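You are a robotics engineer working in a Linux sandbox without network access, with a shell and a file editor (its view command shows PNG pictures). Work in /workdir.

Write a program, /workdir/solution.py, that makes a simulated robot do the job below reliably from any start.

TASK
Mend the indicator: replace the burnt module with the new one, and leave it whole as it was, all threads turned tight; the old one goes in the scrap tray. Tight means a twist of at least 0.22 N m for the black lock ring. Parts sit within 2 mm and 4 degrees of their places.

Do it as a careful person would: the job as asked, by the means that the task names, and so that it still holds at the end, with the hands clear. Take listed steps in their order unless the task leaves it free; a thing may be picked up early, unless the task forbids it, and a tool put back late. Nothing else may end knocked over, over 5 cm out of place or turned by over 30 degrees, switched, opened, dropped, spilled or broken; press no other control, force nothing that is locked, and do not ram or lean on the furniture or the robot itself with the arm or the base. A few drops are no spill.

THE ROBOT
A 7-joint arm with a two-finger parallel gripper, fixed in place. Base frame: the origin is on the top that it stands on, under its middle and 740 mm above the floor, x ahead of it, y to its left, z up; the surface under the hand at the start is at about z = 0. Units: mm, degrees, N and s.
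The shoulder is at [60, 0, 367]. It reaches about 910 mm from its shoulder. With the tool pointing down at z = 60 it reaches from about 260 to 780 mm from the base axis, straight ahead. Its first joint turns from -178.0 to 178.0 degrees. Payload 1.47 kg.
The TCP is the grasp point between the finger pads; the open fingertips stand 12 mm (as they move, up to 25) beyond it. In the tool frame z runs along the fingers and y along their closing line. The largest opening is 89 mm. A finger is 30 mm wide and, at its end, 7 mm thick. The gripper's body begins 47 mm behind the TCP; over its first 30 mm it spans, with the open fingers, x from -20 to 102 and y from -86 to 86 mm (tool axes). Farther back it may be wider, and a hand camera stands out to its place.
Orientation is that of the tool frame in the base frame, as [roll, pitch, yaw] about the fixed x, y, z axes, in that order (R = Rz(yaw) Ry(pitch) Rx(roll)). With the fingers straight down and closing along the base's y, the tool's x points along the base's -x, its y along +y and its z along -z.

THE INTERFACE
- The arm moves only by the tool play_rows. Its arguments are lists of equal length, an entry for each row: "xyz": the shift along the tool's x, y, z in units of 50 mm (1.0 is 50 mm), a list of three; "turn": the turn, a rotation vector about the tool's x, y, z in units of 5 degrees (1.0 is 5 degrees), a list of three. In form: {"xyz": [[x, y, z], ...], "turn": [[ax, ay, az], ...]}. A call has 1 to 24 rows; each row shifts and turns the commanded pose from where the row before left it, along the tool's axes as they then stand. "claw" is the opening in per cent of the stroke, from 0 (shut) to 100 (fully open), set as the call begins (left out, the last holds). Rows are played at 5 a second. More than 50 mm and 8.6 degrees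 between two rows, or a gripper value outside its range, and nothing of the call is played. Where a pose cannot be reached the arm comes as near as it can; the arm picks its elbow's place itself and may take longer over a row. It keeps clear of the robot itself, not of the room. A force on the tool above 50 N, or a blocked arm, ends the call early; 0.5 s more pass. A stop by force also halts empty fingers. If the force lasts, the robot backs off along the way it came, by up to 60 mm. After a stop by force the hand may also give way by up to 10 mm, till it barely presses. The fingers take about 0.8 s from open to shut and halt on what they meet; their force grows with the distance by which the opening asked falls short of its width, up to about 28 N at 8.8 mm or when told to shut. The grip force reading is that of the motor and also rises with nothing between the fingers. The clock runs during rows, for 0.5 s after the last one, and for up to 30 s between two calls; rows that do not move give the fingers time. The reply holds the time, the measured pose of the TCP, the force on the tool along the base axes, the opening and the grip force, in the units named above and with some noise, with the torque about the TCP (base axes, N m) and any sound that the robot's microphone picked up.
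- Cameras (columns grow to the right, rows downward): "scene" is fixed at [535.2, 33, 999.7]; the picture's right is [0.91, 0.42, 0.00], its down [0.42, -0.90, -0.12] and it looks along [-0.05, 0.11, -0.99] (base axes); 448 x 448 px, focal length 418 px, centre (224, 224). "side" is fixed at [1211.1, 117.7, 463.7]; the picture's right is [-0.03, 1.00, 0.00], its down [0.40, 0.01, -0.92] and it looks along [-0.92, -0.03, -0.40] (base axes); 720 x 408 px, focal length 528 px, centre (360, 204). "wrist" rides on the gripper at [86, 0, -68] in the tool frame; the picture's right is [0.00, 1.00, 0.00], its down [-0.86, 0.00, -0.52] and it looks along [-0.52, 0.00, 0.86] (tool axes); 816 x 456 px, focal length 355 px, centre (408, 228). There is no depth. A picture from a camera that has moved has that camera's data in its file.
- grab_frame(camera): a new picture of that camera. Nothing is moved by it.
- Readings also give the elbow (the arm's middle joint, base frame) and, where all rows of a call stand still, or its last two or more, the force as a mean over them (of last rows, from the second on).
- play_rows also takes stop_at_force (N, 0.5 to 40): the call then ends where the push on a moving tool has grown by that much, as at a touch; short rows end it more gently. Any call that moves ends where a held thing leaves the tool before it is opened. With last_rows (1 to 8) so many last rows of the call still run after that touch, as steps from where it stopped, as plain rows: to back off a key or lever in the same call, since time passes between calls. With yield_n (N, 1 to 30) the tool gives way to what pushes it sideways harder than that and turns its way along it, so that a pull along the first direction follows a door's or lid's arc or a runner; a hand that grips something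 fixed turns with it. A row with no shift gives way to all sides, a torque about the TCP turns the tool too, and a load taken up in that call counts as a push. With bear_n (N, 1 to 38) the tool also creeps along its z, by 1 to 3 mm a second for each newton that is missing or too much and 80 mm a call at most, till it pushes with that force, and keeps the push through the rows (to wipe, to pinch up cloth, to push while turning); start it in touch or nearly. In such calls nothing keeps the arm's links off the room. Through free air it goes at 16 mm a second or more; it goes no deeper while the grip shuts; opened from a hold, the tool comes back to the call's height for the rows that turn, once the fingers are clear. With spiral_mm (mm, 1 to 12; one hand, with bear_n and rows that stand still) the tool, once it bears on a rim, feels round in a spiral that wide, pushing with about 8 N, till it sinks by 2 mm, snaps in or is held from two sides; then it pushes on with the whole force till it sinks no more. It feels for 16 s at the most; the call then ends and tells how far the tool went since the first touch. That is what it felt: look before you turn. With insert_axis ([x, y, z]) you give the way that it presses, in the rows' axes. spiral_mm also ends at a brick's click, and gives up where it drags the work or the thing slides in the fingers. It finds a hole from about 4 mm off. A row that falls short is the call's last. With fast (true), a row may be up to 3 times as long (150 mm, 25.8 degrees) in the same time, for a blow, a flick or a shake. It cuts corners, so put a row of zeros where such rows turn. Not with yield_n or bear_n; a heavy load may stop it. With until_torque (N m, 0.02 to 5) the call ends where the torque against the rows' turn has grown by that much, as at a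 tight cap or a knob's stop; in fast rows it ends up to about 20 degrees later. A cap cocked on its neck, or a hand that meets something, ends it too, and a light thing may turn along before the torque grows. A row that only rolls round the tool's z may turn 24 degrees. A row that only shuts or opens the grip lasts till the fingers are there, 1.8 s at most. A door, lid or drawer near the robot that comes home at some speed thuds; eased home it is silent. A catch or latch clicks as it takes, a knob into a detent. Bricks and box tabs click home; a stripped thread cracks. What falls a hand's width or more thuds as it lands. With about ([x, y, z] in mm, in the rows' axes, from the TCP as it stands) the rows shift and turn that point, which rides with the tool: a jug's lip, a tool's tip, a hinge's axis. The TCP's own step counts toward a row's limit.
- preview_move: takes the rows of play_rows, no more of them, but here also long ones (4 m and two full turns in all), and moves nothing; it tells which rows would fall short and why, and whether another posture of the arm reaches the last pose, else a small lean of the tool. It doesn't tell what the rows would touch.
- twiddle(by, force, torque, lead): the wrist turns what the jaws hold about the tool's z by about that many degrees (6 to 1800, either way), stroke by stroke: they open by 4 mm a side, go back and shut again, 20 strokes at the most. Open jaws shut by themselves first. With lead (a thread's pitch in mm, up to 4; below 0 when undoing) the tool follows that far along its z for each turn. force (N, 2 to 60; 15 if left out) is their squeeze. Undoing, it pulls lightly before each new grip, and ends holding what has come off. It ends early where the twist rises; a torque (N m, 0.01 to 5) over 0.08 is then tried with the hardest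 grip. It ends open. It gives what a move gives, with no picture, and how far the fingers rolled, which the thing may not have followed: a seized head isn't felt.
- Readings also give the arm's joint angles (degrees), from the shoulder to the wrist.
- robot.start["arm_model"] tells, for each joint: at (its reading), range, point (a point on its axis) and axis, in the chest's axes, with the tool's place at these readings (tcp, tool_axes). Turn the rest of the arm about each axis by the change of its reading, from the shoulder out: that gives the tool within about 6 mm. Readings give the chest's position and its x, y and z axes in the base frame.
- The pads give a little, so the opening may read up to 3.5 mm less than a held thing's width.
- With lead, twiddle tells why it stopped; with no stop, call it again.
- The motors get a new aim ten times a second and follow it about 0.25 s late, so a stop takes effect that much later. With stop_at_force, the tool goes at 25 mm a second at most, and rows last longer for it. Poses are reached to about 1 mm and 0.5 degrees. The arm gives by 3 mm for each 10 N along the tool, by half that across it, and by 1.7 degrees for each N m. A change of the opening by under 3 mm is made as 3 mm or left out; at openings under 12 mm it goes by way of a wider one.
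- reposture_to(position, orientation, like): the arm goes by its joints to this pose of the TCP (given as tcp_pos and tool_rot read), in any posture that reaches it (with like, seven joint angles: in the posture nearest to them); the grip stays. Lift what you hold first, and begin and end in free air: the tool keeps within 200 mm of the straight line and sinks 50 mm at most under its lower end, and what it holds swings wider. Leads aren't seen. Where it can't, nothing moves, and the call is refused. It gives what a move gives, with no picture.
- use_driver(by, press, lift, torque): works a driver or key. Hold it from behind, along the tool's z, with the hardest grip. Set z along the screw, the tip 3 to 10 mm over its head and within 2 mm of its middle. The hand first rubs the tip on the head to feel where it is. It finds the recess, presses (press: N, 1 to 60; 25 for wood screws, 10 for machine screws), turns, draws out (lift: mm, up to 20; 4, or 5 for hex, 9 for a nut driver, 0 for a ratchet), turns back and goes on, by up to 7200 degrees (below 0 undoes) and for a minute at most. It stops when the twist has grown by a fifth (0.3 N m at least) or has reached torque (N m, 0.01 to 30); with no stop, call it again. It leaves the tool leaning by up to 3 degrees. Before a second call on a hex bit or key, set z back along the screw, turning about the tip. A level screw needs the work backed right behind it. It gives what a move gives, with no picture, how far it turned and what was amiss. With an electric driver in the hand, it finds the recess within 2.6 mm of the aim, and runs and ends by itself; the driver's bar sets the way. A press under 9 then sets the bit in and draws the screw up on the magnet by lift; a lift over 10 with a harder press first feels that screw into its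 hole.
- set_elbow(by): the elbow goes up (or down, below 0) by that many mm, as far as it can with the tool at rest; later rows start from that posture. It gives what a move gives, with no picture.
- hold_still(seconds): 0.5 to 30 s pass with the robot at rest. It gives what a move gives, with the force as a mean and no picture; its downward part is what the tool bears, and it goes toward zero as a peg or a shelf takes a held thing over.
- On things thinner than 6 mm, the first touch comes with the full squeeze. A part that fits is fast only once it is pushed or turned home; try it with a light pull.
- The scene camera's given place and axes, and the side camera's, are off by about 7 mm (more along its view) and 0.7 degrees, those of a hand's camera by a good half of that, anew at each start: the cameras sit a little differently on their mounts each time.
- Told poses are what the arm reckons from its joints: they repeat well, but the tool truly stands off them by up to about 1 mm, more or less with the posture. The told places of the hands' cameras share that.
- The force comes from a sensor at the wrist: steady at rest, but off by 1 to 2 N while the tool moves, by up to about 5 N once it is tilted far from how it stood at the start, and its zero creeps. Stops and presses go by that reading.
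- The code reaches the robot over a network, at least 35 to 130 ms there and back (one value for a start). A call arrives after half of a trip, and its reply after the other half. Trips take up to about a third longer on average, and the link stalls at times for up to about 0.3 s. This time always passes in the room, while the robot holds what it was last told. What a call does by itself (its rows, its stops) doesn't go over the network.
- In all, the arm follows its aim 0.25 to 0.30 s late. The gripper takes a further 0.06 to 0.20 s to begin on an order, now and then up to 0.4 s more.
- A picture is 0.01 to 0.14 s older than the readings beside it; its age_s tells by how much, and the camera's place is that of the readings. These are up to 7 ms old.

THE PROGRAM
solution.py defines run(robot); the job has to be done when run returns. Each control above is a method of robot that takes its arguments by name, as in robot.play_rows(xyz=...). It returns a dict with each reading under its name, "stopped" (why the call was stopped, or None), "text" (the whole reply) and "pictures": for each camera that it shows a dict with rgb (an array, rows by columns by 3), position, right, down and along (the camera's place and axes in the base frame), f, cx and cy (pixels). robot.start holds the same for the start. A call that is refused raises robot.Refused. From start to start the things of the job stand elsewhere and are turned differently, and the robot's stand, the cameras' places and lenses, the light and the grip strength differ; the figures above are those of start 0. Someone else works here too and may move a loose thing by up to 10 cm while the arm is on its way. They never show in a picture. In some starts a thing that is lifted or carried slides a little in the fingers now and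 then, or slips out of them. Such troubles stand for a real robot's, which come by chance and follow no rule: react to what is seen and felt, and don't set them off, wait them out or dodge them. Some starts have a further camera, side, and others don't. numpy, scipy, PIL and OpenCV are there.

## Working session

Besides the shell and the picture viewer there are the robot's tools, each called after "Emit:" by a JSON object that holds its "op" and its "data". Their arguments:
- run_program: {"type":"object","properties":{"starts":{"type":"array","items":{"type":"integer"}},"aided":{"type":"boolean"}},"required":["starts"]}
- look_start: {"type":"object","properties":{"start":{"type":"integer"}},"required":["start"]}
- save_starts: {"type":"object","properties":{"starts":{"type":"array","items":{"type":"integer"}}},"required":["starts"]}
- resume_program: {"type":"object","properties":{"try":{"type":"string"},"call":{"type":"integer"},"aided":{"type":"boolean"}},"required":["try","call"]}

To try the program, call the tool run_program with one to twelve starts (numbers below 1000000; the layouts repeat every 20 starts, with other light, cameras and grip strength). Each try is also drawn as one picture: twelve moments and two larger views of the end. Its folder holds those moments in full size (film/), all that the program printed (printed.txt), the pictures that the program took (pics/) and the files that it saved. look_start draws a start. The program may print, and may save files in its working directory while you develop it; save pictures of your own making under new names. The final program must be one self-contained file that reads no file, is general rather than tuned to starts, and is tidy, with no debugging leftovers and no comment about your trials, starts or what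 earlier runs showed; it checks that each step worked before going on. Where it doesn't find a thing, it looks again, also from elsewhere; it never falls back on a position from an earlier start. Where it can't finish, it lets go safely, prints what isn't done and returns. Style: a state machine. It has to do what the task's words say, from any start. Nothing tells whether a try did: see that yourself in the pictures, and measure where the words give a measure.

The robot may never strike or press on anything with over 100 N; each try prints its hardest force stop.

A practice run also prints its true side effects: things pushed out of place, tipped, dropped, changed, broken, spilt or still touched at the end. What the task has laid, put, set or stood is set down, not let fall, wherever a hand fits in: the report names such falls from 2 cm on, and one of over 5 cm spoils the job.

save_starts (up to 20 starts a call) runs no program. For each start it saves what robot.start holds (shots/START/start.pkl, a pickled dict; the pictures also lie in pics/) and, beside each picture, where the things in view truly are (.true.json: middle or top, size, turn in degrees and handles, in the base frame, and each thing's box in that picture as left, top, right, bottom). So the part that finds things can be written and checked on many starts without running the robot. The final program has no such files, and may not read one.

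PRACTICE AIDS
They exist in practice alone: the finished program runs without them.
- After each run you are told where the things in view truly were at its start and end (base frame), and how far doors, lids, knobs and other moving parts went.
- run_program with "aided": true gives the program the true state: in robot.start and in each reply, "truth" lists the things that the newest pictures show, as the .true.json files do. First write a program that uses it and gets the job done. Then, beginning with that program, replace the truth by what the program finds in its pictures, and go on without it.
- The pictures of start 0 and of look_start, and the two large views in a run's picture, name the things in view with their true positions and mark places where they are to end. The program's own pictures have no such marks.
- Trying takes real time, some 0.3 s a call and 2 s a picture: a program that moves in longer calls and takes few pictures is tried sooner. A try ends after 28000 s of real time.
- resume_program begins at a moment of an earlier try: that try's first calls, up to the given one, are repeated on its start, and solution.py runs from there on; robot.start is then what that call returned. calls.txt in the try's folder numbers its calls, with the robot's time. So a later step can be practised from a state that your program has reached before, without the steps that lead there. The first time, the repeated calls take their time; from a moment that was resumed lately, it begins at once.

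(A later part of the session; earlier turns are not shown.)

```bash
cd /workdir && ls && wc -l src/*.py dev/*.py && cat mk.sh && cat src/a_arm.py
```

```text
__pycache__
dev
mk.sh
old
pics
runs
shots
solution.py
src
start0
summ.py
  226 src/a_arm.py
  193 src/b_view.py
  166 src/c_shape.py
  184 src/d_bench.py
  162 src/e_hand.py
  165 src/f_find.py
  269 src/g_job.py
   93 dev/base.py
   34 dev/exp_common.py
   12 dev/geo.py
   16 dev/kin.py
   38 dev/lib.py
   16 dev/mont.py
   69 dev/rec.py
   18 dev/t1.py
   39 dev/t2.py
   10 dev/t3.py
   36 dev/t4.py
   54 dev/t5.py
 1800 total
#!/bin/bash
# mk.sh [extra files]: builds solution.py from src/, with dev extras appended
cd /workdir && cat src/*.py "$@" > solution.py && python3 -m py_compile solution.py && wc -l solution.py
"""Replaces the burnt module of an indicator lamp.

The hand camera is calibrated on the indicator's plate. Every part is then found by laying its
outline on the pictures, and a state machine strips the lamp and builds it up again.
"""
from contextlib import suppress
from enum import Enum, auto
from functools import cached_property
from itertools import chain, product

import cv2
import numpy as np
from numpy.lib.stride_tricks import sliding_window_view
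from scipy import ndimage
from scipy.spatial.transform import Rotation

UP = np.array([0.0, 0.0, 1.0])
SHOULDER = np.array([60.0, 0.0, 367.0])
FLANGE = 247.0
STROKE = 89.0
HIGH = 340.0


class Trouble(Exception):
    """A step did not work; the state machine may try it again."""


class Missing(Trouble):
    """A thing was not found, from any side."""


class Dropped(Trouble):
    """The held part has left the fingers."""


# ---------------------------------------------------------------- geometry

def wrap(angle):
    return (angle + 180.0) % 360.0 - 180.0


def first(items):
    return items[0]


def at(xy, z):
    """Places at the level z."""
    xy = np.asarray(xy, float)[..., :2]
    return np.concatenate([xy, np.broadcast_to(z, xy.shape[:-1])[..., None]], axis=-1)


def apart(here, there):
    """Distance across the table."""
    return np.linalg.norm(np.asarray(here)[..., :2] - np.asarray(there)[..., :2], axis=-1)


def direction(heading, lean=90.0):
    """The unit vector that leans from the vertical towards heading."""
    heading, lean = np.radians([heading, lean])
    return np.array([np.sin(lean) * np.cos(heading), np.sin(lean) * np.sin(heading), np.cos(lean)])


def bearing(vector):
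    return float(np.degrees(np.arctan2(vector[1], vector[0])))


def tilt(axis):
    return float(np.degrees(np.arccos(np.clip(axis[2], -1.0, 1.0))))


def radial(pos):
    return bearing(pos[:2] - SHOULDER[:2])


def turned(rotvec):
    return Rotation.from_rotvec(rotvec, degrees=True).as_matrix()


def frame(axis):
    """Some axes whose z is axis."""
    side = np.cross([0.0, 1.0, 0.0] if abs(axis[1]) < 0.9 else [1.0, 0.0, 0.0], axis)
    side /= np.linalg.norm(side)
    return np.stack([side, np.cross(axis, side), axis], axis=1)


# ---------------------------------------------------------------- the arm

def attitude(heading, pitch=0.0):
    """Tool axes with a level closing line; the camera lies towards heading, and pitch raises it."""
    return Rotation.from_euler('ZYX', [heading, -pitch, 180.0], degrees=True).as_matrix()


def within_reach(pos, heading, pitch):
    """Whether the arm takes a pose with its joints well inside their ranges."""
    flange = pos - FLANGE * attitude(heading, pitch)[:, 2] - SHOULDER
    return np.hypot(*flange[:2]) > 200.0 and np.linalg.norm(flange) < 700.0 and abs(wrap(heading - radial(pos))) < 111.0


def fingertip(width):
    """How far the fingertips stand beyond the TCP at an opening."""
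    return float(np.interp(width, [22, 32, 40, 48, 58, 70, 89], [25.6, 25.2, 24.6, 23.5, 21.8, 19.0, 12.5]))


def finger_boxes(width, tip, grow=0.0):
    """Boxes (low, high) in the tool frame that hold the fingers."""
    boxes = []
    for half, thick, near, far in ((15.0, 7.5, 0.0, 15.0), (16.0, 13.0, 15.0, 39.0), (18.0, 36.0, 39.0, 73.0)):
        for side in (-1.0, 1.0):
            inner, outer = side * width / 2, side * (width / 2 + thick + grow)
            boxes.append((np.array([-half - grow, min(inner, outer), tip - far]),
                          np.array([half + grow, max(inner, outer), tip - near + grow])))
    return boxes


def box_points(boxes, spacing):
    """Points on the lower face and the two x faces of each box."""
    points = []
    for low, high in boxes:
        x, y, z = (np.linspace(a, b, int((b - a) / spacing) + 2) for a, b in zip(low, high))
        points += product(x, y, z[-1:])
        points += product(x[[0, -1]], y, z[:-1:2])
    return np.array(points)


BODY = box_points([((-20.0, -86.0, -77.0), (102.0, 86.0, -47.0)), ((-55.0, -60.0, -260.0), (115.0, 60.0, -77.0))], 16.0)


class Arm:
    """Moves in base coordinates, reckoned from the measured pose."""

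    def __init__(self, robot):
        self.robot = robot
        self.held_width = None
        self.read(robot.start)

    def read(self, reply):
        self.pos = np.array(reply['tcp_pos'], float)
        self.rot = Rotation.from_euler('xyz', reply['tool_rot'], degrees=True).as_matrix()
        self.pitch, self.heading = -reply['tool_rot'][1], reply['tool_rot'][2]
        self.width = reply['grip_width']
        self.twist = reply['wrist_torque'][2]
        self.elbow = np.array(reply['elbow'], float)
        stop = reply.get('stopped') or ''
        if self.held_width is not None and ('left the tool' in stop or self.width < 0.3 * self.held_width):
            self.held_width = None
            raise Dropped('it slipped out of the fingers')
        return stop

    def play(self, xyz, turn, **options):
        """Plays up to 24 rows; tells whether a stop that was asked for ended them."""
        stop = self.read(self.robot.play_rows(xyz=xyz, turn=turn, **options))
        if stop and 'asked' not in stop:
            raise Trouble(stop)
        return bool(stop)

    def route(self, pos, heading, pitch, step=30.0):
        """Poses on a way that bends round the shoulder; the wrist never rolls through its dead zone."""
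        start, end = (np.array([apart(p, SHOULDER), radial(p), p[2], wrap(h - radial(p)), t])
                      for p, h, t in ((self.pos, self.heading, self.pitch), (pos, heading, pitch)))
        way = end - start
        way[1] = wrap(way[1])
        length = np.linalg.norm([way[0], np.radians(way[1]) * max(start[0], end[0]), way[2]])
        count = int(np.ceil(max(1.0, length / step, np.hypot(way[1] + way[3], way[4]) / 7.5)))
        return [(at(SHOULDER + radius * direction(angle), z), angle + roll, lean)
                for radius, angle, z, roll, lean in np.linspace(start, start + way, count + 1)[1:]]

    def move(self, pos, heading, pitch=0.0, step=30.0, **options):
        poses = self.route(pos, heading, pitch, step)
        for begin in range(0, len(poses), 23):
            here, rot, xyz, turn = self.pos, self.rot, [], []
            for there, *angles in poses[begin:begin + 23]:
                goal = attitude(*angles)
                xyz.append((rot.T @ (there - here) / 50.0).tolist())
                turn.append((Rotation.from_matrix(rot.T @ goal).as_rotvec(degrees=True) / 5.0).tolist())
                here, rot = there, goal
            if self.play(xyz + [[0, 0, 0]], turn + [[0, 0, 0]], **options):
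                return True
        return False

    def settle(self, pos, heading, pitch=0.0):
        """Corrects the pose until it reads as near to pos as the arm's steps allow."""
        for within in (0.35, 0.4, 0.45, 0.55, 0.65, 0.8, 1.0, 2.0):
            if apart(self.pos, pos) < within and abs(self.pos[2] - pos[2]) < 0.6 + within \
                    and max(abs(wrap(self.heading - heading)), abs(self.pitch - pitch)) < 0.6 + within:
                return
            self.move(pos, heading, pitch, step=15.0)
        raise Trouble('the arm does not reach its aim')

    def feel(self, shift, force, step):
        """Goes straight by shift until the tool is pushed back with force; tells whether it was."""
        count = int(np.ceil(np.linalg.norm(shift) / step))
        row = (self.rot.T @ shift / max(count, 1) / 50.0).tolist()
        chunks = [min(24, count - done) for done in range(0, count, 24)]
        return any(self.play([row] * rows, [[0, 0, 0]] * rows, stop_at_force=force) for rows in chunks)

    def screw(self, angle, lead, step, **options):
        """Rolls about the tool's z, clockwise from above, and advances by lead for each turn."""
        count = int(np.ceil(abs(angle) / step))
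        part = angle / count
        return self.play([[0, 0, lead * part / 360.0 / 50.0]] * count, [[0, 0, part / 5.0]] * count, **options)

    def open(self, width):
        self.held_width = None
        self.play([[0, 0, 0]], [[0, 0, 0]], claw=min(100.0, 100.0 * width / STROKE))

    def shut(self):
        self.play([[0, 0, 0]], [[0, 0, 0]], claw=0.0)

    def rest(self):
        self.read(self.robot.hold_still(seconds=0.5))

    def lift_elbow(self):
        """Brings the elbow back up if it has wandered to one side."""
        flange = self.pos - FLANGE * self.rot[:, 2]
        if abs((self.elbow - SHOULDER) @ direction(radial(flange) + 90.0)) > 110.0:
            self.read(self.robot.set_elbow(by=200.0))

    def unfold(self, xy):
        """Goes high above xy, into the posture with the elbow up and the wrist in the middle of its range."""
        self.move(at(self.pos, max(HIGH, self.pos[2])), self.heading, self.pitch)
        heading = radial(xy)
        try:
            self.read(self.robot.reposture_to(position=at(xy, HIGH).tolist(), orientation=[180.0, 0.0, heading],
                                              like=[heading, 0.0, 0.0, 120.0, 0.0, 60.0, 0.0]))
        except self.robot.Refused:
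            self.move(at(xy, HIGH), heading)
```

```bash
cd /workdir && cat src/e_hand.py src/g_job.py
```

```text
# ---------------------------------------------------------------- the hand

def finger_points(width):
    return box_points(finger_boxes(width, fingertip(width)), 7.5)


def righting(lean):
    """The pitch at which a part stands upright whose axis is lean in the tool frame."""
    return float(np.degrees(np.arctan2(lean[0], -lean[2])))


class Hand:
    """Takes the gripper and its load about, clear of all that stands on the bench.

    offset and lean are the middle and the axis of the load in the tool frame."""

    CRUISE, PITCHES = 55.0, (-30.0, 55.0)

    def __init__(self, arm, bench):
        self.arm, self.bench = arm, bench
        self.load = self.offset = self.lean = None

    def load_pose(self):
        return self.arm.pos + self.arm.rot @ self.offset, self.arm.rot @ self.lean

    def hold(self, part, centre, axis):
        arm = self.arm
        self.load, self.offset, self.lean = part, (centre - arm.pos) @ arm.rot, axis @ arm.rot
        arm.held_width, part.centre = arm.width, None

    def lose(self):
        """Notes that the load lies somewhere under the hand."""
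        part, centre = self.load, self.load_pose()[0]
        over_seat = apart(centre, self.bench.lamp.pose) < 10.0
        part.centre, part.axis = part.standing(centre, part.seat if over_seat else self.bench.floor(centre)), UP
        self.load = self.arm.held_width = None

    def outline(self):
        """Points of the fingers and the load, in the tool frame."""
        fingers = finger_points(self.arm.width)
        return fingers if self.load is None else np.vstack([fingers, self.load.hull(self.offset, self.lean)])

    def room(self, points, pos, rot, margin, without=None):
        """How far points of the tool frame are above what stands within margin of them."""
        world = pos + points @ rot.T
        return (world[:, 2] - self.bench.top(world, margin, without)).min()

    def safe_level(self, poses):
        """The lowest height at which the hand may pass through poses."""
        points, level = np.vstack([BODY, self.outline()]), 0.0
        for pos, heading, pitch in poses:
            world = at(pos, 0.0) + points @ attitude(heading, pitch).T
            level = max(level, (np.maximum(self.bench.top(world, 10.0) + 12.0, self.CRUISE) - world[:, 2]).max())
        return level

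    def above(self, pos, heading, pitch):
        return at(pos, max(pos[2], self.safe_level([(pos, heading, pitch)])))

    def rise(self, level):
        arm = self.arm
        if level > arm.pos[2] + 1.0:
            arm.move(at(arm.pos, level), arm.heading, arm.pitch, step=15.0)

    def hover(self, pos, heading, pitch):
        """Goes up, across and down, to pos or as little above it as is safe."""
        arm = self.arm
        goal = self.above(pos, heading, pitch)
        if np.linalg.norm([*(arm.pos - goal), wrap(arm.heading - heading), arm.pitch - pitch]) < 2.0:
            return
        level = self.safe_level([(arm.pos, arm.heading, arm.pitch), *arm.route(goal, heading, pitch, 12.0)])
        self.rise(level)
        arm.lift_elbow()
        arm.move(at(goal, max(level, goal[2])), heading, pitch)
        if level > goal[2] + 1.0:
            arm.move(goal, heading, pitch, step=15.0)
        if np.linalg.norm(arm.pos - goal) > 6.0:
            raise Trouble('the arm does not get there')

    def vantage(self, point, distance, wish, shun=None):
        """A free pose that points at point from about that distance, with a heading near wish and unlike shun."""
        options = product(range(-180, 180, 15), range(-30, 41, 10))
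        for swing, pitch in sorted(options, key=lambda option: abs(option[0]) + 9.0 * abs(option[1])):
            heading = wish + swing
            pos = point - distance * attitude(heading, pitch)[:, 2]
            if within_reach(pos, heading, pitch) and (shun is None or abs(wrap(heading - shun)) > 35.0):
                free = self.above(pos, heading, pitch)
                if free[2] < pos[2] + 60.0 and within_reach(free, heading, pitch):
                    return free, heading, pitch
        raise Trouble('there is no way to look there')

    def grip_pose(self, part, wish):
        """A free pose and an opening to take a part with, so that it can be set down as upright as may be."""
        flat = abs(part.axis[2]) > np.cos(np.radians(6.0))
        options = []
        for heading in wish + np.arange(-180.0, 180.0, 15.0) if flat else bearing(part.axis) + np.array([0.0, 180.0]):
            square = righting(part.axis @ attitude(heading))
            for pitch in (*range(-30, 51, 10), *([] if flat or not -30.0 < square < 50.0 else [square])):
                needed = righting(part.axis @ attitude(heading, pitch))
                possible = np.clip(needed, *self.PITCHES)
                cost = abs(wrap(heading - wish)) / 8.0 + abs(pitch) + 1.2 * abs(possible) + 3.0 * abs(needed - possible)
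                options += [(cost + 2.0 * lift + 14.0 - gap, heading, pitch, lift, 2.0 * part.shape.radius + gap)
                            for lift, gap in product((0.0, 2.0, 4.0, 6.0), (14.0, 7.0))]
        for _, heading, pitch, lift, opening in sorted(options):
            rot = attitude(heading, pitch)
            bite = part.bite if part.axis @ rot[:, 2] < -0.8 else 6.0
            pos = part.centre + (bite - fingertip(part.width)) * rot[:, 2] + lift * UP
            fingers = box_points(finger_boxes(opening, fingertip(part.width)), 7.5)
            if within_reach(pos, heading, pitch) and self.room(fingers, pos, rot, 1.5, part) > 0.8 \
                    and self.room(BODY, pos, rot, 8.0) > 8.0 and within_reach(self.above(pos, heading, pitch), heading, pitch):
                return pos, heading, pitch, opening
        raise Trouble('the fingers do not get at it')

    def put_pose(self, spots, wish):
        """A free pose at which the load stands on one of spots, which are ranked."""
        upright = np.clip(righting(self.lean), *self.PITCHES)
        outline, fingers = self.outline(), finger_points(2.0 * self.load.shape.radius + 14.0)
        options = product(range(len(spots)), range(-90, 91, 30), (0, -10, 10, -20, 20))
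        for rank, swing, slant in sorted(options, key=lambda option: option[0] + abs(option[1]) / 2.0 + 25.0 * abs(option[2])):
            spot, heading, pitch = spots[rank], wish + swing, upright + slant
            rot = attitude(heading, pitch)
            pos = at(spot - rot @ self.offset, self.bench.floor(spot) - (outline @ rot[2]).min())
            if within_reach(pos, heading, pitch) and self.room(fingers, pos, rot, 3.0) > -1.0 \
                    and self.room(BODY, pos, rot, 10.0) > 10.0 and within_reach(self.above(pos, heading, pitch), heading, pitch):
                return pos, heading, pitch
        raise Trouble('there is no room to set it down')

    def reach_in(self, pos, heading, pitch):
        """Lowers the open fingers round a part."""
        arm = self.arm
        self.hover(pos, heading, pitch)
        if arm.feel(pos + 1.5 * UP - arm.pos, 5.0, 4.0):
            raise Trouble('the fingers land on something')
        arm.settle(pos, heading, pitch)

    def squeeze(self, part):
        self.arm.shut()
        width = self.arm.width
        if not part.width - 3.0 < width < 2.0 * part.shape.radius + 2.0:
            self.arm.open(width + 10.0)
            raise Trouble(f'the fingers shut at {width:.0f} mm')

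    def set_down(self, pos, heading, pitch):
        """Lowers the load till it touches, and lets go if that is where it should."""
        arm = self.arm
        self.hover(pos, heading, pitch)
        touched = arm.feel((pos[2] + 7.0 - arm.pos[2]) * UP, 4.0, 4.0) or arm.feel(-14.0 * UP, 3.0, 1.0)
        if not touched or arm.pos[2] > pos[2] + 8.0:
            raise Trouble('it does not land where it should')
        self.release()

    def release(self):
        arm, part = self.arm, self.load
        part.centre, part.axis = self.load_pose()
        self.load = None
        arm.open(2.0 * part.shape.radius + 14.0)
        self.clear()

    def clear(self):
        arm = self.arm
        self.rise(self.safe_level([(arm.pos, arm.heading, arm.pitch)]))


# ---------------------------------------------------------------- the job

class State(Enum):
    SURVEY = auto()
    UNSCREW = auto()
    NEXT = auto()
    LOCATE = auto()
    PICK = auto()
    PARK = auto()
    SCRAP = auto()
    SEAT = auto()
    TIGHTEN = auto()
    VERIFY = auto()
    LEAVE = auto()
    END = auto()


class Job:
    """The state machine. Its agenda lists parts, each with the state that puts it where it is to go."""

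    LEAD, SWING, PATIENCE = 2.0, 80.0, 24

    def __init__(self, robot):
        self.parts = self.new, self.burnt, reflector, diffuser, self.dome, self.ring = lamp_parts()
        self.lamp, self.bin, self.spares = Lamp(self.dome), Tray('scrap tray', 'red'), Tray('spares tray', 'yellow')
        self.bench = Bench(self.lamp, (self.bin, self.spares), self.parts)
        self.robot, self.arm = robot, Arm(robot)
        self.hand = Hand(self.arm, self.bench)
        self.finder = Finder(self.hand, Eyes(self.arm))
        self.stack = [self.new, reflector, diffuser, self.dome, self.ring]
        self.agenda = [*((part, State.PARK) for part in self.stack[:0:-1]), (self.burnt, State.SCRAP),
                       *((part, State.SEAT) for part in self.stack)]
        self.untouched = {self.burnt, reflector, diffuser, self.dome}
        self.headings = {}
        self.setbacks, self.placed, self.tight, self.mended = 0, False, False, False
        self.handlers = {State.SURVEY: self.survey, State.UNSCREW: self.unscrew, State.NEXT: self.next,
                         State.LOCATE: self.locate, State.PICK: self.pick, State.PARK: self.park, State.SCRAP: self.scrap,
                         State.SEAT: self.seat, State.TIGHTEN: self.tighten, State.VERIFY: self.verify, State.LEAVE: self.leave}

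    def run(self):
        state = State.SURVEY
        while state is not State.END:
            try:
                state = self.handlers[state]()
            except (Trouble, self.robot.Refused) as trouble:
                state = self.recover(state, trouble)
            if self.setbacks > self.PATIENCE and state is not State.END:
                state = State.LEAVE
        self.report()

    @property
    def part(self):
        return self.agenda[0][0]

    @property
    def goal(self):
        return self.agenda[0][1]

    def home(self, part):
        return part.standing(self.lamp.pose, Lamp.TIGHT if part is self.ring and self.tight else part.seat)

    def wish(self, part):
        """The heading for a part: the one it was set down with, so that it goes back turned as it was."""
        return self.headings.get(part, radial(part.centre))

    def in_seat(self, part):
        home = self.home(part)
        proud = abs(part.centre[2] - home[2]) + part.shape.radius * np.radians(tilt(part.axis))
        return apart(part.centre, home) < 2.0 and proud < 2.2

    def arrived(self, part, goal):
        if goal is State.PARK:
            return apart(part.centre, self.lamp.pose) > 95.0
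        if goal is State.SCRAP:
            return self.bin.pose is not None and self.bin.inside(part.centre, Tray.HALF, -8.0) and part.centre[2] < 18.0
        return self.in_seat(part)

    # ------------------------------------------------------------ states

    def survey(self):
        self.arm.open(STROKE)
        self.finder.survey()
        for part in self.untouched:
            part.centre = self.home(part)
        self.ring.centre = self.ring.standing(self.lamp.pose, Lamp.TIGHT)
        return State.UNSCREW

    def unscrew(self):
        arm, ring = self.arm, self.ring
        self.tight = False
        for _ in range(10):
            self.take_ring(-self.SWING)
            self.turn_ring(-2.0 * self.SWING, 20.0)
            before = arm.pos
            if ring.centre[2] > self.home(ring)[2] - 2.0 and not arm.feel(5.0 * UP, 4.0, 1.0):
                self.hand.hold(ring, ring.centre + arm.pos - before, UP)
                return State.PARK
        raise Trouble('the lock ring does not come off')

    def next(self):
        self.agenda.pop(0)
        self.placed = False
        if not self.agenda:
            return State.TIGHTEN
        return State.PICK if self.part in self.untouched else State.LOCATE

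    def locate(self):
        part = self.part
        self.hand.clear()
        self.arm.open(STROKE)
        if part.centre is None:
            self.finder.find_tray(self.spares)
            part.centre = part.standing(self.spares.pose, Tray.FLOOR)
        self.finder.find(part, self.wish(part))
        if self.arrived(part, self.goal):
            return State.NEXT
        if self.placed:
            self.placed = False
            self.setback(f'the {part.name} is not yet where it is to go')
        return State.PICK

    def pick(self):
        arm, hand, part = self.arm, self.hand, self.part
        self.untouched.discard(part)
        pos, heading, pitch, opening = hand.grip_pose(part, self.wish(part))
        hand.clear()
        arm.open(opening)
        hand.reach_in(pos, heading, pitch)
        hand.squeeze(part)
        centred = part.centre - ((part.centre - arm.pos) @ arm.rot[:, 1]) * arm.rot[:, 1]
        hand.hold(part, self.finder.measure(part, centred, part.axis), part.axis)
        return self.goal

    def park(self):
        return self.put(self.bench.free_spots(self.arm.pos))

    def scrap(self):
        self.finder.find_tray(self.bin)
        spots = sorted(product((-22.0, 0.0, 22.0), (-18.0, 0.0, 18.0), (0.0,)), key=np.linalg.norm)
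        return self.put(self.bin.place(self.bin.pose, np.array(spots)))

    def seat(self):
        """Lowers the part into the lamp. One that hangs askew is parked and taken afresh."""
        arm, hand, part = self.arm, self.hand, self.part
        if abs(righting(hand.lean)) > 8.0:
            return State.PARK
        hand.hover(*self.seat_pose())
        for nudge in (0.0, 0.0, 0.8, -0.8, 1.6, -1.6):
            self.finder.check_load()
            aim, heading, pitch = self.seat_pose()
            if abs(pitch) > 8.0:
                return State.PARK
            entry = self.bench.floor(self.lamp.pose) + 3.0 - part.seat
            arm.settle(aim + entry * UP + nudge * direction(heading), heading, pitch)
            if arm.feel(-(entry + 4.0) * UP, 3.0, 1.0) and arm.pos[2] < aim[2] + 1.5:
                hand.release()
                part.centre, part.axis, self.headings[part], self.placed = self.home(part), UP, heading, True
                return State.LOCATE
            hand.clear()
        raise Trouble(f'the {part.name} does not go into its seat')

    def tighten(self):
        """Runs the ring down until the twist rises, eases it, and turns it tight slowly."""
        self.ring.centre, self.ring.axis = at(self.lamp.pose, self.ring.centre[2]), UP
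        for _ in range(12):
            self.take_ring(self.SWING)
            if self.turn_ring(2.0 * self.SWING, 10.0, until_torque=0.15):
                self.turn_ring(-8.0, 2.0)
                if self.turn_ring(24.0, 1.0, until_torque=0.55):
                    self.tight = True
                    return State.VERIFY
        raise Trouble('the lock ring does not get tight')

    def verify(self):
        self.arm.open(STROKE)
        self.hand.clear()
        for part in (self.ring, self.dome):
            part.centre = self.home(part)
            self.finder.find(part, self.wish(part))
        self.mended = self.in_seat(self.ring) and self.in_seat(self.dome)
        if self.mended:
            return State.LEAVE
        self.setback('the lock ring is tight, but the lamp does not look shut')
        self.ring.centre, self.ring.axis = at(self.lamp.pose, self.ring.centre[2]), UP
        self.agenda = [(self.ring, State.PARK), (self.dome, State.SEAT), (self.ring, State.SEAT)]
        return State.UNSCREW

    def leave(self):
        """Lets go of what is still held, once it rests on something, and takes the hand well up."""
        arm = self.arm
        if self.hand.load is not None:
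            with suppress(Trouble):
                self.hand.hover(*self.hand.put_pose(self.bench.free_spots(arm.pos), radial(arm.pos)))
            arm.feel(-arm.pos[2] * UP, 3.0, 2.0)
            self.hand.release()
        arm.open(arm.width + 14.0)
        if self.lamp.pose is not None:
            self.hand.hover(at(self.lamp.pose, 250.0), radial(self.lamp.pose), 0.0)
        return State.END

    # ------------------------------------------------------------ their moves

    def take_ring(self, swing):
        """Shuts the fingers on the lock ring, wherever it is on its thread."""
        arm, ring = self.arm, self.ring
        pos, heading = ring.centre + (fingertip(ring.width) - ring.bite) * UP, radial(ring.centre) + swing
        arm.open(2.0 * ring.shape.radius + 14.0)
        if np.linalg.norm(arm.pos - pos) > 7.0:
            self.hand.reach_in(pos, heading, 0.0)
        arm.settle(pos, heading)
        self.hand.squeeze(ring)

    def turn_ring(self, angle, step, **options):
        """Turns the gripped ring, clockwise if angle is above zero; tells whether the twist stopped it."""
        arm, ring = self.arm, self.ring
        before = arm.heading
        stopped = arm.screw(angle, self.LEAD, step, **options)
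        foot = ring.centre[2] - ring.shape.height / 2 + self.LEAD * wrap(arm.heading - before) / 360.0
        ring.centre = ring.standing(ring.centre, np.clip(foot, Lamp.TIGHT, ring.seat))
        return stopped

    def seat_pose(self):
        """The hand's pose at which its load stands upright in the lamp."""
        heading, pitch = radial(self.lamp.pose), righting(self.hand.lean)
        return self.home(self.part) - attitude(heading, pitch) @ self.hand.offset, heading, pitch

    def put(self, spots):
        hand, part, wish = self.hand, self.part, radial(spots[0])
        hand.hover(*hand.put_pose(spots, wish))
        self.finder.check_load()
        pos, heading, pitch = hand.put_pose(spots, wish)
        hand.set_down(pos, heading, pitch)
        part.centre, part.axis = part.standing(part.centre, self.bench.floor(part.centre, part)), UP
        self.headings[part], self.placed = heading, True
        return State.LOCATE

    # ------------------------------------------------------------ setbacks

    def setback(self, what, weight=1):
        print(what)
        self.setbacks += weight

    def recover(self, state, trouble):
        self.setback(f'{state.name.lower()}: {trouble}', 7 if isinstance(trouble, Missing) else 1)
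        if state is State.LEAVE:
            return State.END
        if isinstance(trouble, Dropped):
            self.hand.lose()
            self.check_below()
        if self.hand.load is not None:
            return State.PARK
        return state if state in (State.SURVEY, State.UNSCREW, State.TIGHTEN, State.VERIFY) else State.LOCATE

    def check_below(self):
        """After a fall onto the lamp, the part is taken off again and the one under it is looked at."""
        part = self.part
        if self.goal is State.SEAT and part is not self.new and apart(part.centre, self.lamp.pose) < 60.0:
            self.agenda[:0] = [(part, State.PARK), (self.stack[self.stack.index(part) - 1], State.SEAT)]

    def report(self):
        for part, goal in self.agenda:
            print(f'not done: {goal.name.lower()} the {part.name}')
        print('the indicator is mended' if self.mended else 'not done: the lock ring is not seen to be home and tight')


def run(robot):
    Job(robot).run()
```

```bash
cd /workdir && cat src/b_view.py src/c_shape.py
```

```text
# ---------------------------------------------------------------- pictures

def crosses_box(eye, points, low, high):
    """Which lines of sight from eye to points pass through a box."""
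    way = points - eye
    way = np.where(np.abs(way) < 1e-9, 1e-9, way)
    lower, upper = (low - eye) / way, (high - eye) / way
    enter, leave = np.minimum(lower, upper).max(axis=-1), np.maximum(lower, upper).min(axis=-1)
    return (enter < leave) & (enter < 1.0) & (leave > 0.0)


def firmness(slope):
    """Between 0 for the picture's grain and 1 for a clear edge."""
    return np.clip((slope - 0.12) / 0.45, 0.0, 1.0)


class View:
    """One picture with its camera; hand is the pose and opening of the gripper that carries the camera."""

    def __init__(self, picture, eye=None, hand=None):
        self.rgb = np.asarray(picture['rgb'], np.float32)
        self.tone = cv2.GaussianBlur(np.sqrt(self.rgb + 12.0), (0, 0), 0.7)
        self.f, self.middle = picture['f'], np.array([picture['cx'], picture['cy']]) - 0.5
        self.told_eye = np.array(picture['position'] if eye is None else eye, float)
        self.told_axes = np.array([picture[name] for name in ('right', 'down', 'along')], float)
        self.hand = hand
        self.remount(np.zeros(6))

    @cached_property
    def coarse(self):
        """The same view at half the size, in which a rough guess still meets the edges."""
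        right, down, along = self.axes
        cx, cy = (self.middle + 0.5) / 2
        rgb = cv2.resize(self.rgb, None, fx=0.5, fy=0.5, interpolation=cv2.INTER_AREA)
        return View(dict(rgb=rgb, f=self.f / 2, cx=cx, cy=cy, right=right, down=down, along=along), self.eye, self.hand)

    def remount(self, mount):
        """Corrects the camera by a shift and a turn in its own axes."""
        self.eye = self.told_eye + mount[:3] @ self.told_axes
        self.axes = turned(mount[3:]) @ self.told_axes

    def project(self, points):
        local = (points - self.eye) @ self.axes.T
        return self.middle + self.f * local[..., :2] / np.maximum(local[..., 2:], 1e-3)

    def cast(self, pixels, z):
        """Where the rays through pixels meet the level z."""
        rays = (pixels - self.middle) / self.f @ self.axes[:2] + self.axes[2]
        return self.eye + rays * (z - self.eye[2]) / np.minimum(rays[..., 2:], -1e-3)

    def scale(self, point):
        """Pixels for each mm at a point."""
        return self.f / max((point - self.eye) @ self.axes[2], 40.0)

    def sample(self, image, pixels):
        """The image's values at rows of pixels; zero outside it."""
        return cv2.remap(image, np.clip(pixels, -9.0, 9000.0).astype(np.float32), None, cv2.INTER_LINEAR)

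    def sees(self, points):
        """Which points lie in the picture and are not behind a finger."""
        pixels = self.project(points)
        seen = np.all((pixels > 4.0) & (pixels < np.array(self.rgb.shape[1::-1]) - 5.0), axis=-1)
        if self.hand is not None:
            pos, rot, width = self.hand
            eye, local = (self.eye - pos) @ rot, (points - pos) @ rot
            for low, high in finger_boxes(width - 0.6, fingertip(width), 1.8):
                seen &= ~crosses_box(eye, local, low, high)
        return seen

    @cached_property
    def colours(self):
        hue, vivid, bright = cv2.split(cv2.cvtColor(cv2.GaussianBlur(self.rgb, (0, 0), 0.8) / 255.0, cv2.COLOR_RGB2HSV))
        mat = (hue > 145) & (hue < 203) & (vivid > 0.2) & (bright > 0.08)
        usual = np.median(bright[mat]) if mat.any() else 0.35
        masks = {'mat': mat,
                 'amber': (hue > 16) & (hue < 37) & (vivid > 0.5) & (bright > 0.28),
                 'yellow': (hue > 38) & (hue < 58) & (vivid > 0.42) & (bright > 0.15),
                 'red': ((hue < 12) | (hue > 345)) & (vivid > 0.42) & (bright > 0.15),
                 'pale': (vivid < 0.27) & (bright > 0.85 * usual),
                 'dark': ~mat & (vivid < 0.55) & (bright < 1.15 * usual)}
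        return {name: mask.astype(np.float32) for name, mask in masks.items()}

    @cached_property
    def field(self):
        """Edges as vectors at twice their normal's angle, so that clutter cancels along a line."""
        dx, dy = (cv2.Sobel(self.tone, -1, *order) / 8.0 for order in ((1, 0), (0, 1)))
        xx, yy, xy = (cv2.GaussianBlur(part.sum(axis=2), (0, 0), 0.6) for part in (dx * dx, dy * dy, dx * dy))
        return np.stack([xx - yy, 2.0 * xy], axis=2) * (firmness(np.sqrt(xx + yy)) / (xx + yy + 1e-9))[..., None]

    def normals(self, points, tangents):
        pixels = self.project(points)
        along = self.project(points + 0.1 * tangents) - pixels
        return pixels, along[:, ::-1] * [1.0, -1.0] / (np.linalg.norm(along, axis=1, keepdims=True) + 1e-9)

    def scan(self, points, tangents, reach):
        """Slides model lines over the picture; gives the share of them on edges at best, and that shift."""
        seen = self.sees(points)
        if seen.sum() < max(10, 0.4 * len(points)):
            return 0.0, np.zeros(2)
        pixels, normals = self.normals(points[seen], tangents[seen])
        cells, reach = np.round(pixels).astype(int), int(reach)
        low, high = cells.min(axis=0), cells.max(axis=0)
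        patch = cv2.warpAffine(self.field, np.float32([[1, 0, reach - low[0]], [0, 1, reach - low[1]]]),
                               tuple((high - low + 2 * reach + 1).tolist()), flags=cv2.INTER_NEAREST)
        windows = sliding_window_view(patch, (2 * reach + 1,) * 2, axis=(0, 1))[tuple((cells - low).T[::-1])]
        wanted = np.stack([normals[:, 0] ** 2 - normals[:, 1] ** 2, 2.0 * normals.prod(axis=1)], axis=1)
        scores = np.tensordot(wanted.astype(np.float32), windows, 2) / max(len(cells), 0.75 * len(points))
        row, column = np.unravel_index(scores.argmax(), scores.shape)
        return float(scores[row, column]), np.array([column - reach, row - reach], float)

    def edges(self, points, tangents, reach):
        """For points of model lines: the nearest edge across each, its normal and its firmness."""
        pixels, normals = self.normals(points, tangents)
        steps = np.arange(-np.ceil(2 * reach) - 2, np.ceil(2 * reach) + 3) / 2.0
        line, along = pixels[:, None] + steps[:, None] * normals[:, None], normals[:, None, ::-1] * [-1.0, 1.0]
        colour = sum(self.sample(self.tone, line + s * along) for s in (-1.2, 0.0, 1.2)) / 3.0
        slope = np.linalg.norm(colour[:, 2:] - colour[:, :-2], axis=2)
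        before, peak, after = slope[:, :-2], slope[:, 1:-1], slope[:, 2:]
        merit = (peak >= before) * (peak > after) * np.sqrt(np.minimum(peak, 2.5)) * np.exp(-(steps[2:-2] / reach) ** 2)
        pick = np.arange(len(points)), merit.argmax(axis=1)
        bend = np.minimum(before[pick] - 2 * peak[pick] + after[pick], -1e-6)
        offsets = steps[2:-2][pick[1]] + 0.25 * np.clip((before[pick] - after[pick]) / bend, -1, 1)
        return pixels + offsets[:, None] * normals, normals, firmness(peak[pick]) * (merit[pick] > 0)

    def cover(self, points):
        """A mask of all that lies within the outline of points."""
        mask = np.zeros(self.rgb.shape[:2], np.uint8)
        hull = cv2.convexHull(np.round(np.clip(self.project(points), -3000, 3000)).astype(np.int32))
        return cv2.fillConvexPoly(mask, hull, 1) > 0

    def patches(self, mask, z, least, most):
        """The middles, at the level z, of the mask's patches whose area in square mm lies between two limits."""
        _, _, stats, pixels = cv2.connectedComponentsWithStats(mask.astype(np.uint8))
        return [middle for middle, area in zip(self.cast(pixels[1:], z), stats[1:, cv2.CC_STAT_AREA])
                if least < area / self.scale(middle) ** 2 < most and apart(middle, SHOULDER) < 900.0]


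class Eyes:
    """Takes pictures. The hand camera's place is reckoned from the TCP and corrected by mount."""

    def __init__(self, arm):
        self.arm, self.mount = arm, np.zeros(6)
        self.lever = None

    def look(self):
        arm = self.arm
        arm.rest()
        picture = arm.robot.grab_frame(camera='wrist')['pictures']['wrist']
        axes = np.array([picture[name] for name in ('right', 'down', 'along')], float)
        if self.lever is None:
            self.lever = axes @ (picture['position'] - arm.pos)
        view = View(picture, arm.pos + self.lever @ axes, (arm.pos, arm.rot, arm.width))
        view.remount(self.mount)
        return view

    def overview(self):
        return View(self.arm.robot.grab_frame(camera='scene')['pictures']['scene'])


def align(views, lines, place, spread, reaches, start=None):
    """Fits parameters so that model lines lie on the edges of the views.

    lines(values, view) gives points and tangents in the model's own frame, and place(values, view, points)
    puts such points into the base frame. spread tells how far each parameter may stray from start."""
    spread = np.array(spread, float)
    values = start = np.zeros(len(spread)) if start is None else start
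    for reach in reaches:
        matches = []
        for view in views:
            points, tangents = lines(values, view)
            world = place(values, view, points)
            tangents, seen = place(values, view, points + tangents) - world, view.sees(world)
            if seen.sum() >= 8:
                matches.append((view, points[seen], *view.edges(world[seen], tangents[seen], reach)))
        if not matches:
            break

        def misses(trial):
            return np.concatenate([((view.project(place(trial, view, points)) - found) * normals).sum(axis=1)
                                   for view, points, found, normals, _ in matches])

        trust = np.concatenate([match[4] for match in matches])
        miss = misses(values)
        slope = np.stack([(misses(values + 0.01 * unit) - miss) / 0.01 for unit in np.eye(len(values))], axis=1)
        step = np.zeros(len(values))
        for _ in range(4):
            weight = trust / (1.0 + ((miss + slope @ step) / (0.3 * reach)) ** 2) ** 2
            step = -np.linalg.solve(slope.T @ (weight[:, None] * slope) + np.diag(spread ** -2),
                                    slope.T @ (weight * miss) + (values - start) / spread ** 2)
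        values = values + step
    return values


# ---------------------------------------------------------------- the parts

class Shape:
    """A round body, given by its cross-section: (radius, height) corners, anticlockwise from its foot.

    Its own frame has the origin halfway up its axis. marks are circles drawn on its ends."""

    def __init__(self, section, marks=()):
        self.corners = np.array(section, float)
        self.radius, self.height = self.corners.max(axis=0)
        self.corners[:, 1] -= self.height / 2
        self.marks = [(r, z - self.height / 2) for r, z in marks]
        sides = np.roll(self.corners, -1, axis=0) - self.corners
        self.normals = sides[:, ::-1] * [1.0, -1.0] / np.linalg.norm(sides, axis=1, keepdims=True)
        self.solid = np.zeros((int(self.height * 8) + 17, int(self.radius * 8) + 9), np.uint8)
        cv2.fillPoly(self.solid, [np.round((self.corners + [0, self.height / 2 + 1]) * 8).astype(np.int32)], 1)
        self.hull = np.array([r * direction(angle) + z * UP for r, z in self.corners for angle in range(0, 360, 20)])

    def depth(self, axis):
        """How far the body reaches below its middle."""
        return -float((self.hull @ frame(axis)[2]).min())

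    def contains(self, points):
        column = np.minimum(np.hypot(points[..., 0], points[..., 1]) * 8 + 0.5, self.solid.shape[1] - 1)
        row = np.clip((points[..., 2] + self.height / 2 + 1) * 8 + 0.5, 0, self.solid.shape[0] - 1)
        return self.solid[row.astype(int), column.astype(int)] > 0

    def hides(self, eye, points):
        """Which points the body hides from eye."""
        way = eye - points
        way /= np.linalg.norm(way, axis=1, keepdims=True)
        size = np.hypot(self.radius, self.height / 2)
        depth = np.maximum(np.linspace(-size, size, 48) - (points * way).sum(axis=1, keepdims=True), 0.0)
        return self.contains(points[:, None] + depth[..., None] * way[:, None]).any(axis=1)

    def lines(self, eye, spacing=1.3):
        """The outline, rims and marks that show from eye, as points and tangents."""
        away, facing = np.hypot(eye[0], eye[1]) + 1e-6, np.arctan2(eye[1], eye[0])
        found = []

        def add(r, z, angle, normal, tangent=None):
            r, z, angle = np.broadcast_arrays(r, z, angle + facing)
            out = np.stack([np.cos(angle), np.sin(angle), 0 * angle], axis=1)
            points = r[:, None] * out + z[:, None] * UP
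            way = out[:, [1, 0, 2]] * [-1.0, 1.0, 0.0] if tangent is None else tangent[0] * out + tangent[1] * UP
            found.append((points, way, points + 0.35 * (normal[0] * out + normal[1] * UP)))

        def circle(r):
            return np.linspace(-np.pi, np.pi, int(2 * np.pi * r / spacing), endpoint=False)

        for k, (r, z) in enumerate(self.corners):
            before, after = self.normals[k - 1], self.normals[k]
            if r > 0 and before[0] * after[1] > before[1] * after[0]:
                angle = circle(r)
                lit = [n[0] * (away * np.cos(angle) - r) + n[1] * (eye[2] - z) > 0 for n in (before, after)]
                add(r, z, angle[lit[0] | lit[1] if before @ after < 0.82 else lit[0] ^ lit[1]], before + after)
            cosine = (r - after[1] * (eye[2] - z) / after[0]) / away if after[0] > 0.01 else 1.0
            if abs(cosine) < 1:
                side = self.corners[(k + 1) % len(self.corners)] - (r, z)
                count = max(1, int(np.linalg.norm(side) * away / np.linalg.norm(eye) / spacing))
                s = (np.arange(count) + 0.5) / count
                for angle in (np.arccos(cosine), -np.arccos(cosine)):
                    add(r + s * side[0], z + s * side[1], angle, after, side / np.linalg.norm(side))
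        for r, z in self.marks:
            if (eye[2] - z) * z > 0:
                add(r, z, circle(r), (0.0, 2.0 * np.sign(z)))
        points, tangents, lifted = (np.concatenate(column) for column in zip(*found))
        seen = ~self.hides(eye, lifted)
        return points[seen], tangents[seen]


def arc(r, z, radius, steps):
    """Corners of a rounded upper edge about (r, z)."""
    return [(r + radius * np.cos(angle), z + radius * np.sin(angle)) for angle in np.linspace(0, np.pi / 2, steps)]


class Part:
    """A part of the lamp, and where it was last known to be; centre is None while that isn't on the bench.

    width is what the jaws read on it, seat the height of its foot when it is put into the lamp, bite how far
    past its middle the fingertips reach, and colour a mask with the least share of the part that it covers."""

    def __init__(self, name, shape, width, seat, bite, colour):
        self.name, self.shape, self.width, self.seat, self.bite, self.colour = name, shape, width, seat, bite, colour
        self.centre, self.axis, self.fellows = None, UP, []

    def standing(self, xy, foot):
        """Its middle when it stands upright at that level."""
        return at(xy, foot + self.shape.height / 2)

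    def hull(self, centre, axis):
        return centre + self.shape.hull @ frame(axis).T

    def top(self, points, margin):
        if self.centre is None:
            return np.zeros(len(points))
        reach = apart(self.hull(self.centre, self.axis), self.centre).max()
        return (apart(points, self.centre) < reach + margin) * (self.centre[2] + self.shape.depth(-self.axis))

    def screens(self, centre):
        """The other parts that are near enough to hide some of it."""
        return [other for other in self.fellows if other.centre is not None
                and apart(other.centre, centre) < self.shape.radius + other.shape.radius + 15.0
                and other.centre[2] + other.shape.height / 2 > centre[2] - self.shape.height / 2]

    def lines(self, view, centre, rot, spacing=1.3):
        """The points and tangents that show in a view, in its own frame."""
        points, tangents = self.shape.lines((view.eye - centre) @ rot, spacing)
        for other in self.screens(centre):
            axes = frame(other.axis)
            clear = ~other.shape.hides((view.eye - other.centre) @ axes, (centre + points @ rot.T - other.centre) @ axes)
            points, tangents = points[clear], tangents[clear]
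        return points, tangents

    def scan(self, view, centre, axis, reach):
        """The best match within reach of centre, at the same height: its score and its place."""
        rot, scale = frame(axis), view.scale(centre)
        points, tangents = self.lines(view, centre, rot, max(1.3, 2.5 / scale))
        score, shift = view.scan(centre + points @ rot.T, tangents @ rot.T, reach * scale)
        return score, view.cast(view.project(centre) + shift, centre[2])

    def fit(self, views, centre, axis, spread, reaches=(6, 4, 3, 2.5, 2, 1.5, 1.5), axes=np.eye(3)):
        """Refines a pose; spread limits its shift along and its turn about each of axes."""
        rest = frame(axis)

        def pose(values):
            return centre + axes @ values[:3], turned(axes @ values[3:]) @ rest

        def place(values, view, points):
            middle, rot = pose(values)
            return middle + points @ rot.T

        middle, rot = pose(align(views, lambda values, view: self.lines(view, *pose(values)), place, spread, reaches))
        return middle, rot[:, 2]

    def likeness(self, view, centre, axis):
        """How well the picture shows the part in this pose, from 0 to 1."""
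        score = self.scan(view, centre, axis, 0.0)[0]
        whole = view.cover(self.hull(centre, axis))
        if score <= 0.0 or not whole.any():
            return 0.0
        bare = whole.copy()
        for other in self.screens(centre):
            bare &= ~view.cover(other.hull(other.centre, other.axis))
        name, least = self.colour
        return score * min(1.0, view.colours[name][bare if bare.sum() > 0.15 * whole.sum() else whole].mean() / least)


def lamp_parts():
    module = Shape([(0, 0), (11, 0), (11, 13.4), (0, 13.4)], [(5.3, 13.4)])
    reflector = Shape([(14.3, 0), (17.7, 0), (17.7, 18), (15.1, 18), (15.1, 24), (14, 24), (7.2, 15.4), (14.3, 15)])
    diffuser = Shape([(15.6, 0), (17.8, 0), (17.8, 12.5), (15.1, 15.7), (0, 15.7), (0, 7), (15.6, 7)])
    dome = Shape([(19, 0), (24.5, 0), *arc(23.5, 2.3, 1.0, 4), (21.1, 3.3), *arc(11.1, 33, 10.0, 8),
                  (0, 43), (0, 41), (12, 41), (19, 33)])
    ring = Shape([(25.1, 0), (28.7, 0), (28.7, 16), (21.7, 16), (21.7, 12), (25.1, 12)])
    parts = (Part('new module', module, 22.0, 44.0, 0.7, ('pale', 0.15)),
             Part('burnt module', module, 22.0, 44.0, 0.7, ('dark', 0.5)),
             Part('reflector', reflector, 35.3, 44.0, 6.0, ('pale', 0.1)),
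             Part('diffuser', diffuser, 35.7, 62.0, 4.9, ('pale', 0.85)),
             Part('dome', dome, 42.0, 44.0, 7.5, ('amber', 0.4)),
             Part('lock ring', ring, 57.6, 40.0, 6.0, ('dark', 0.25)))
    for part in parts:
        part.fellows = [other for other in parts if other is not part]
    return parts
```

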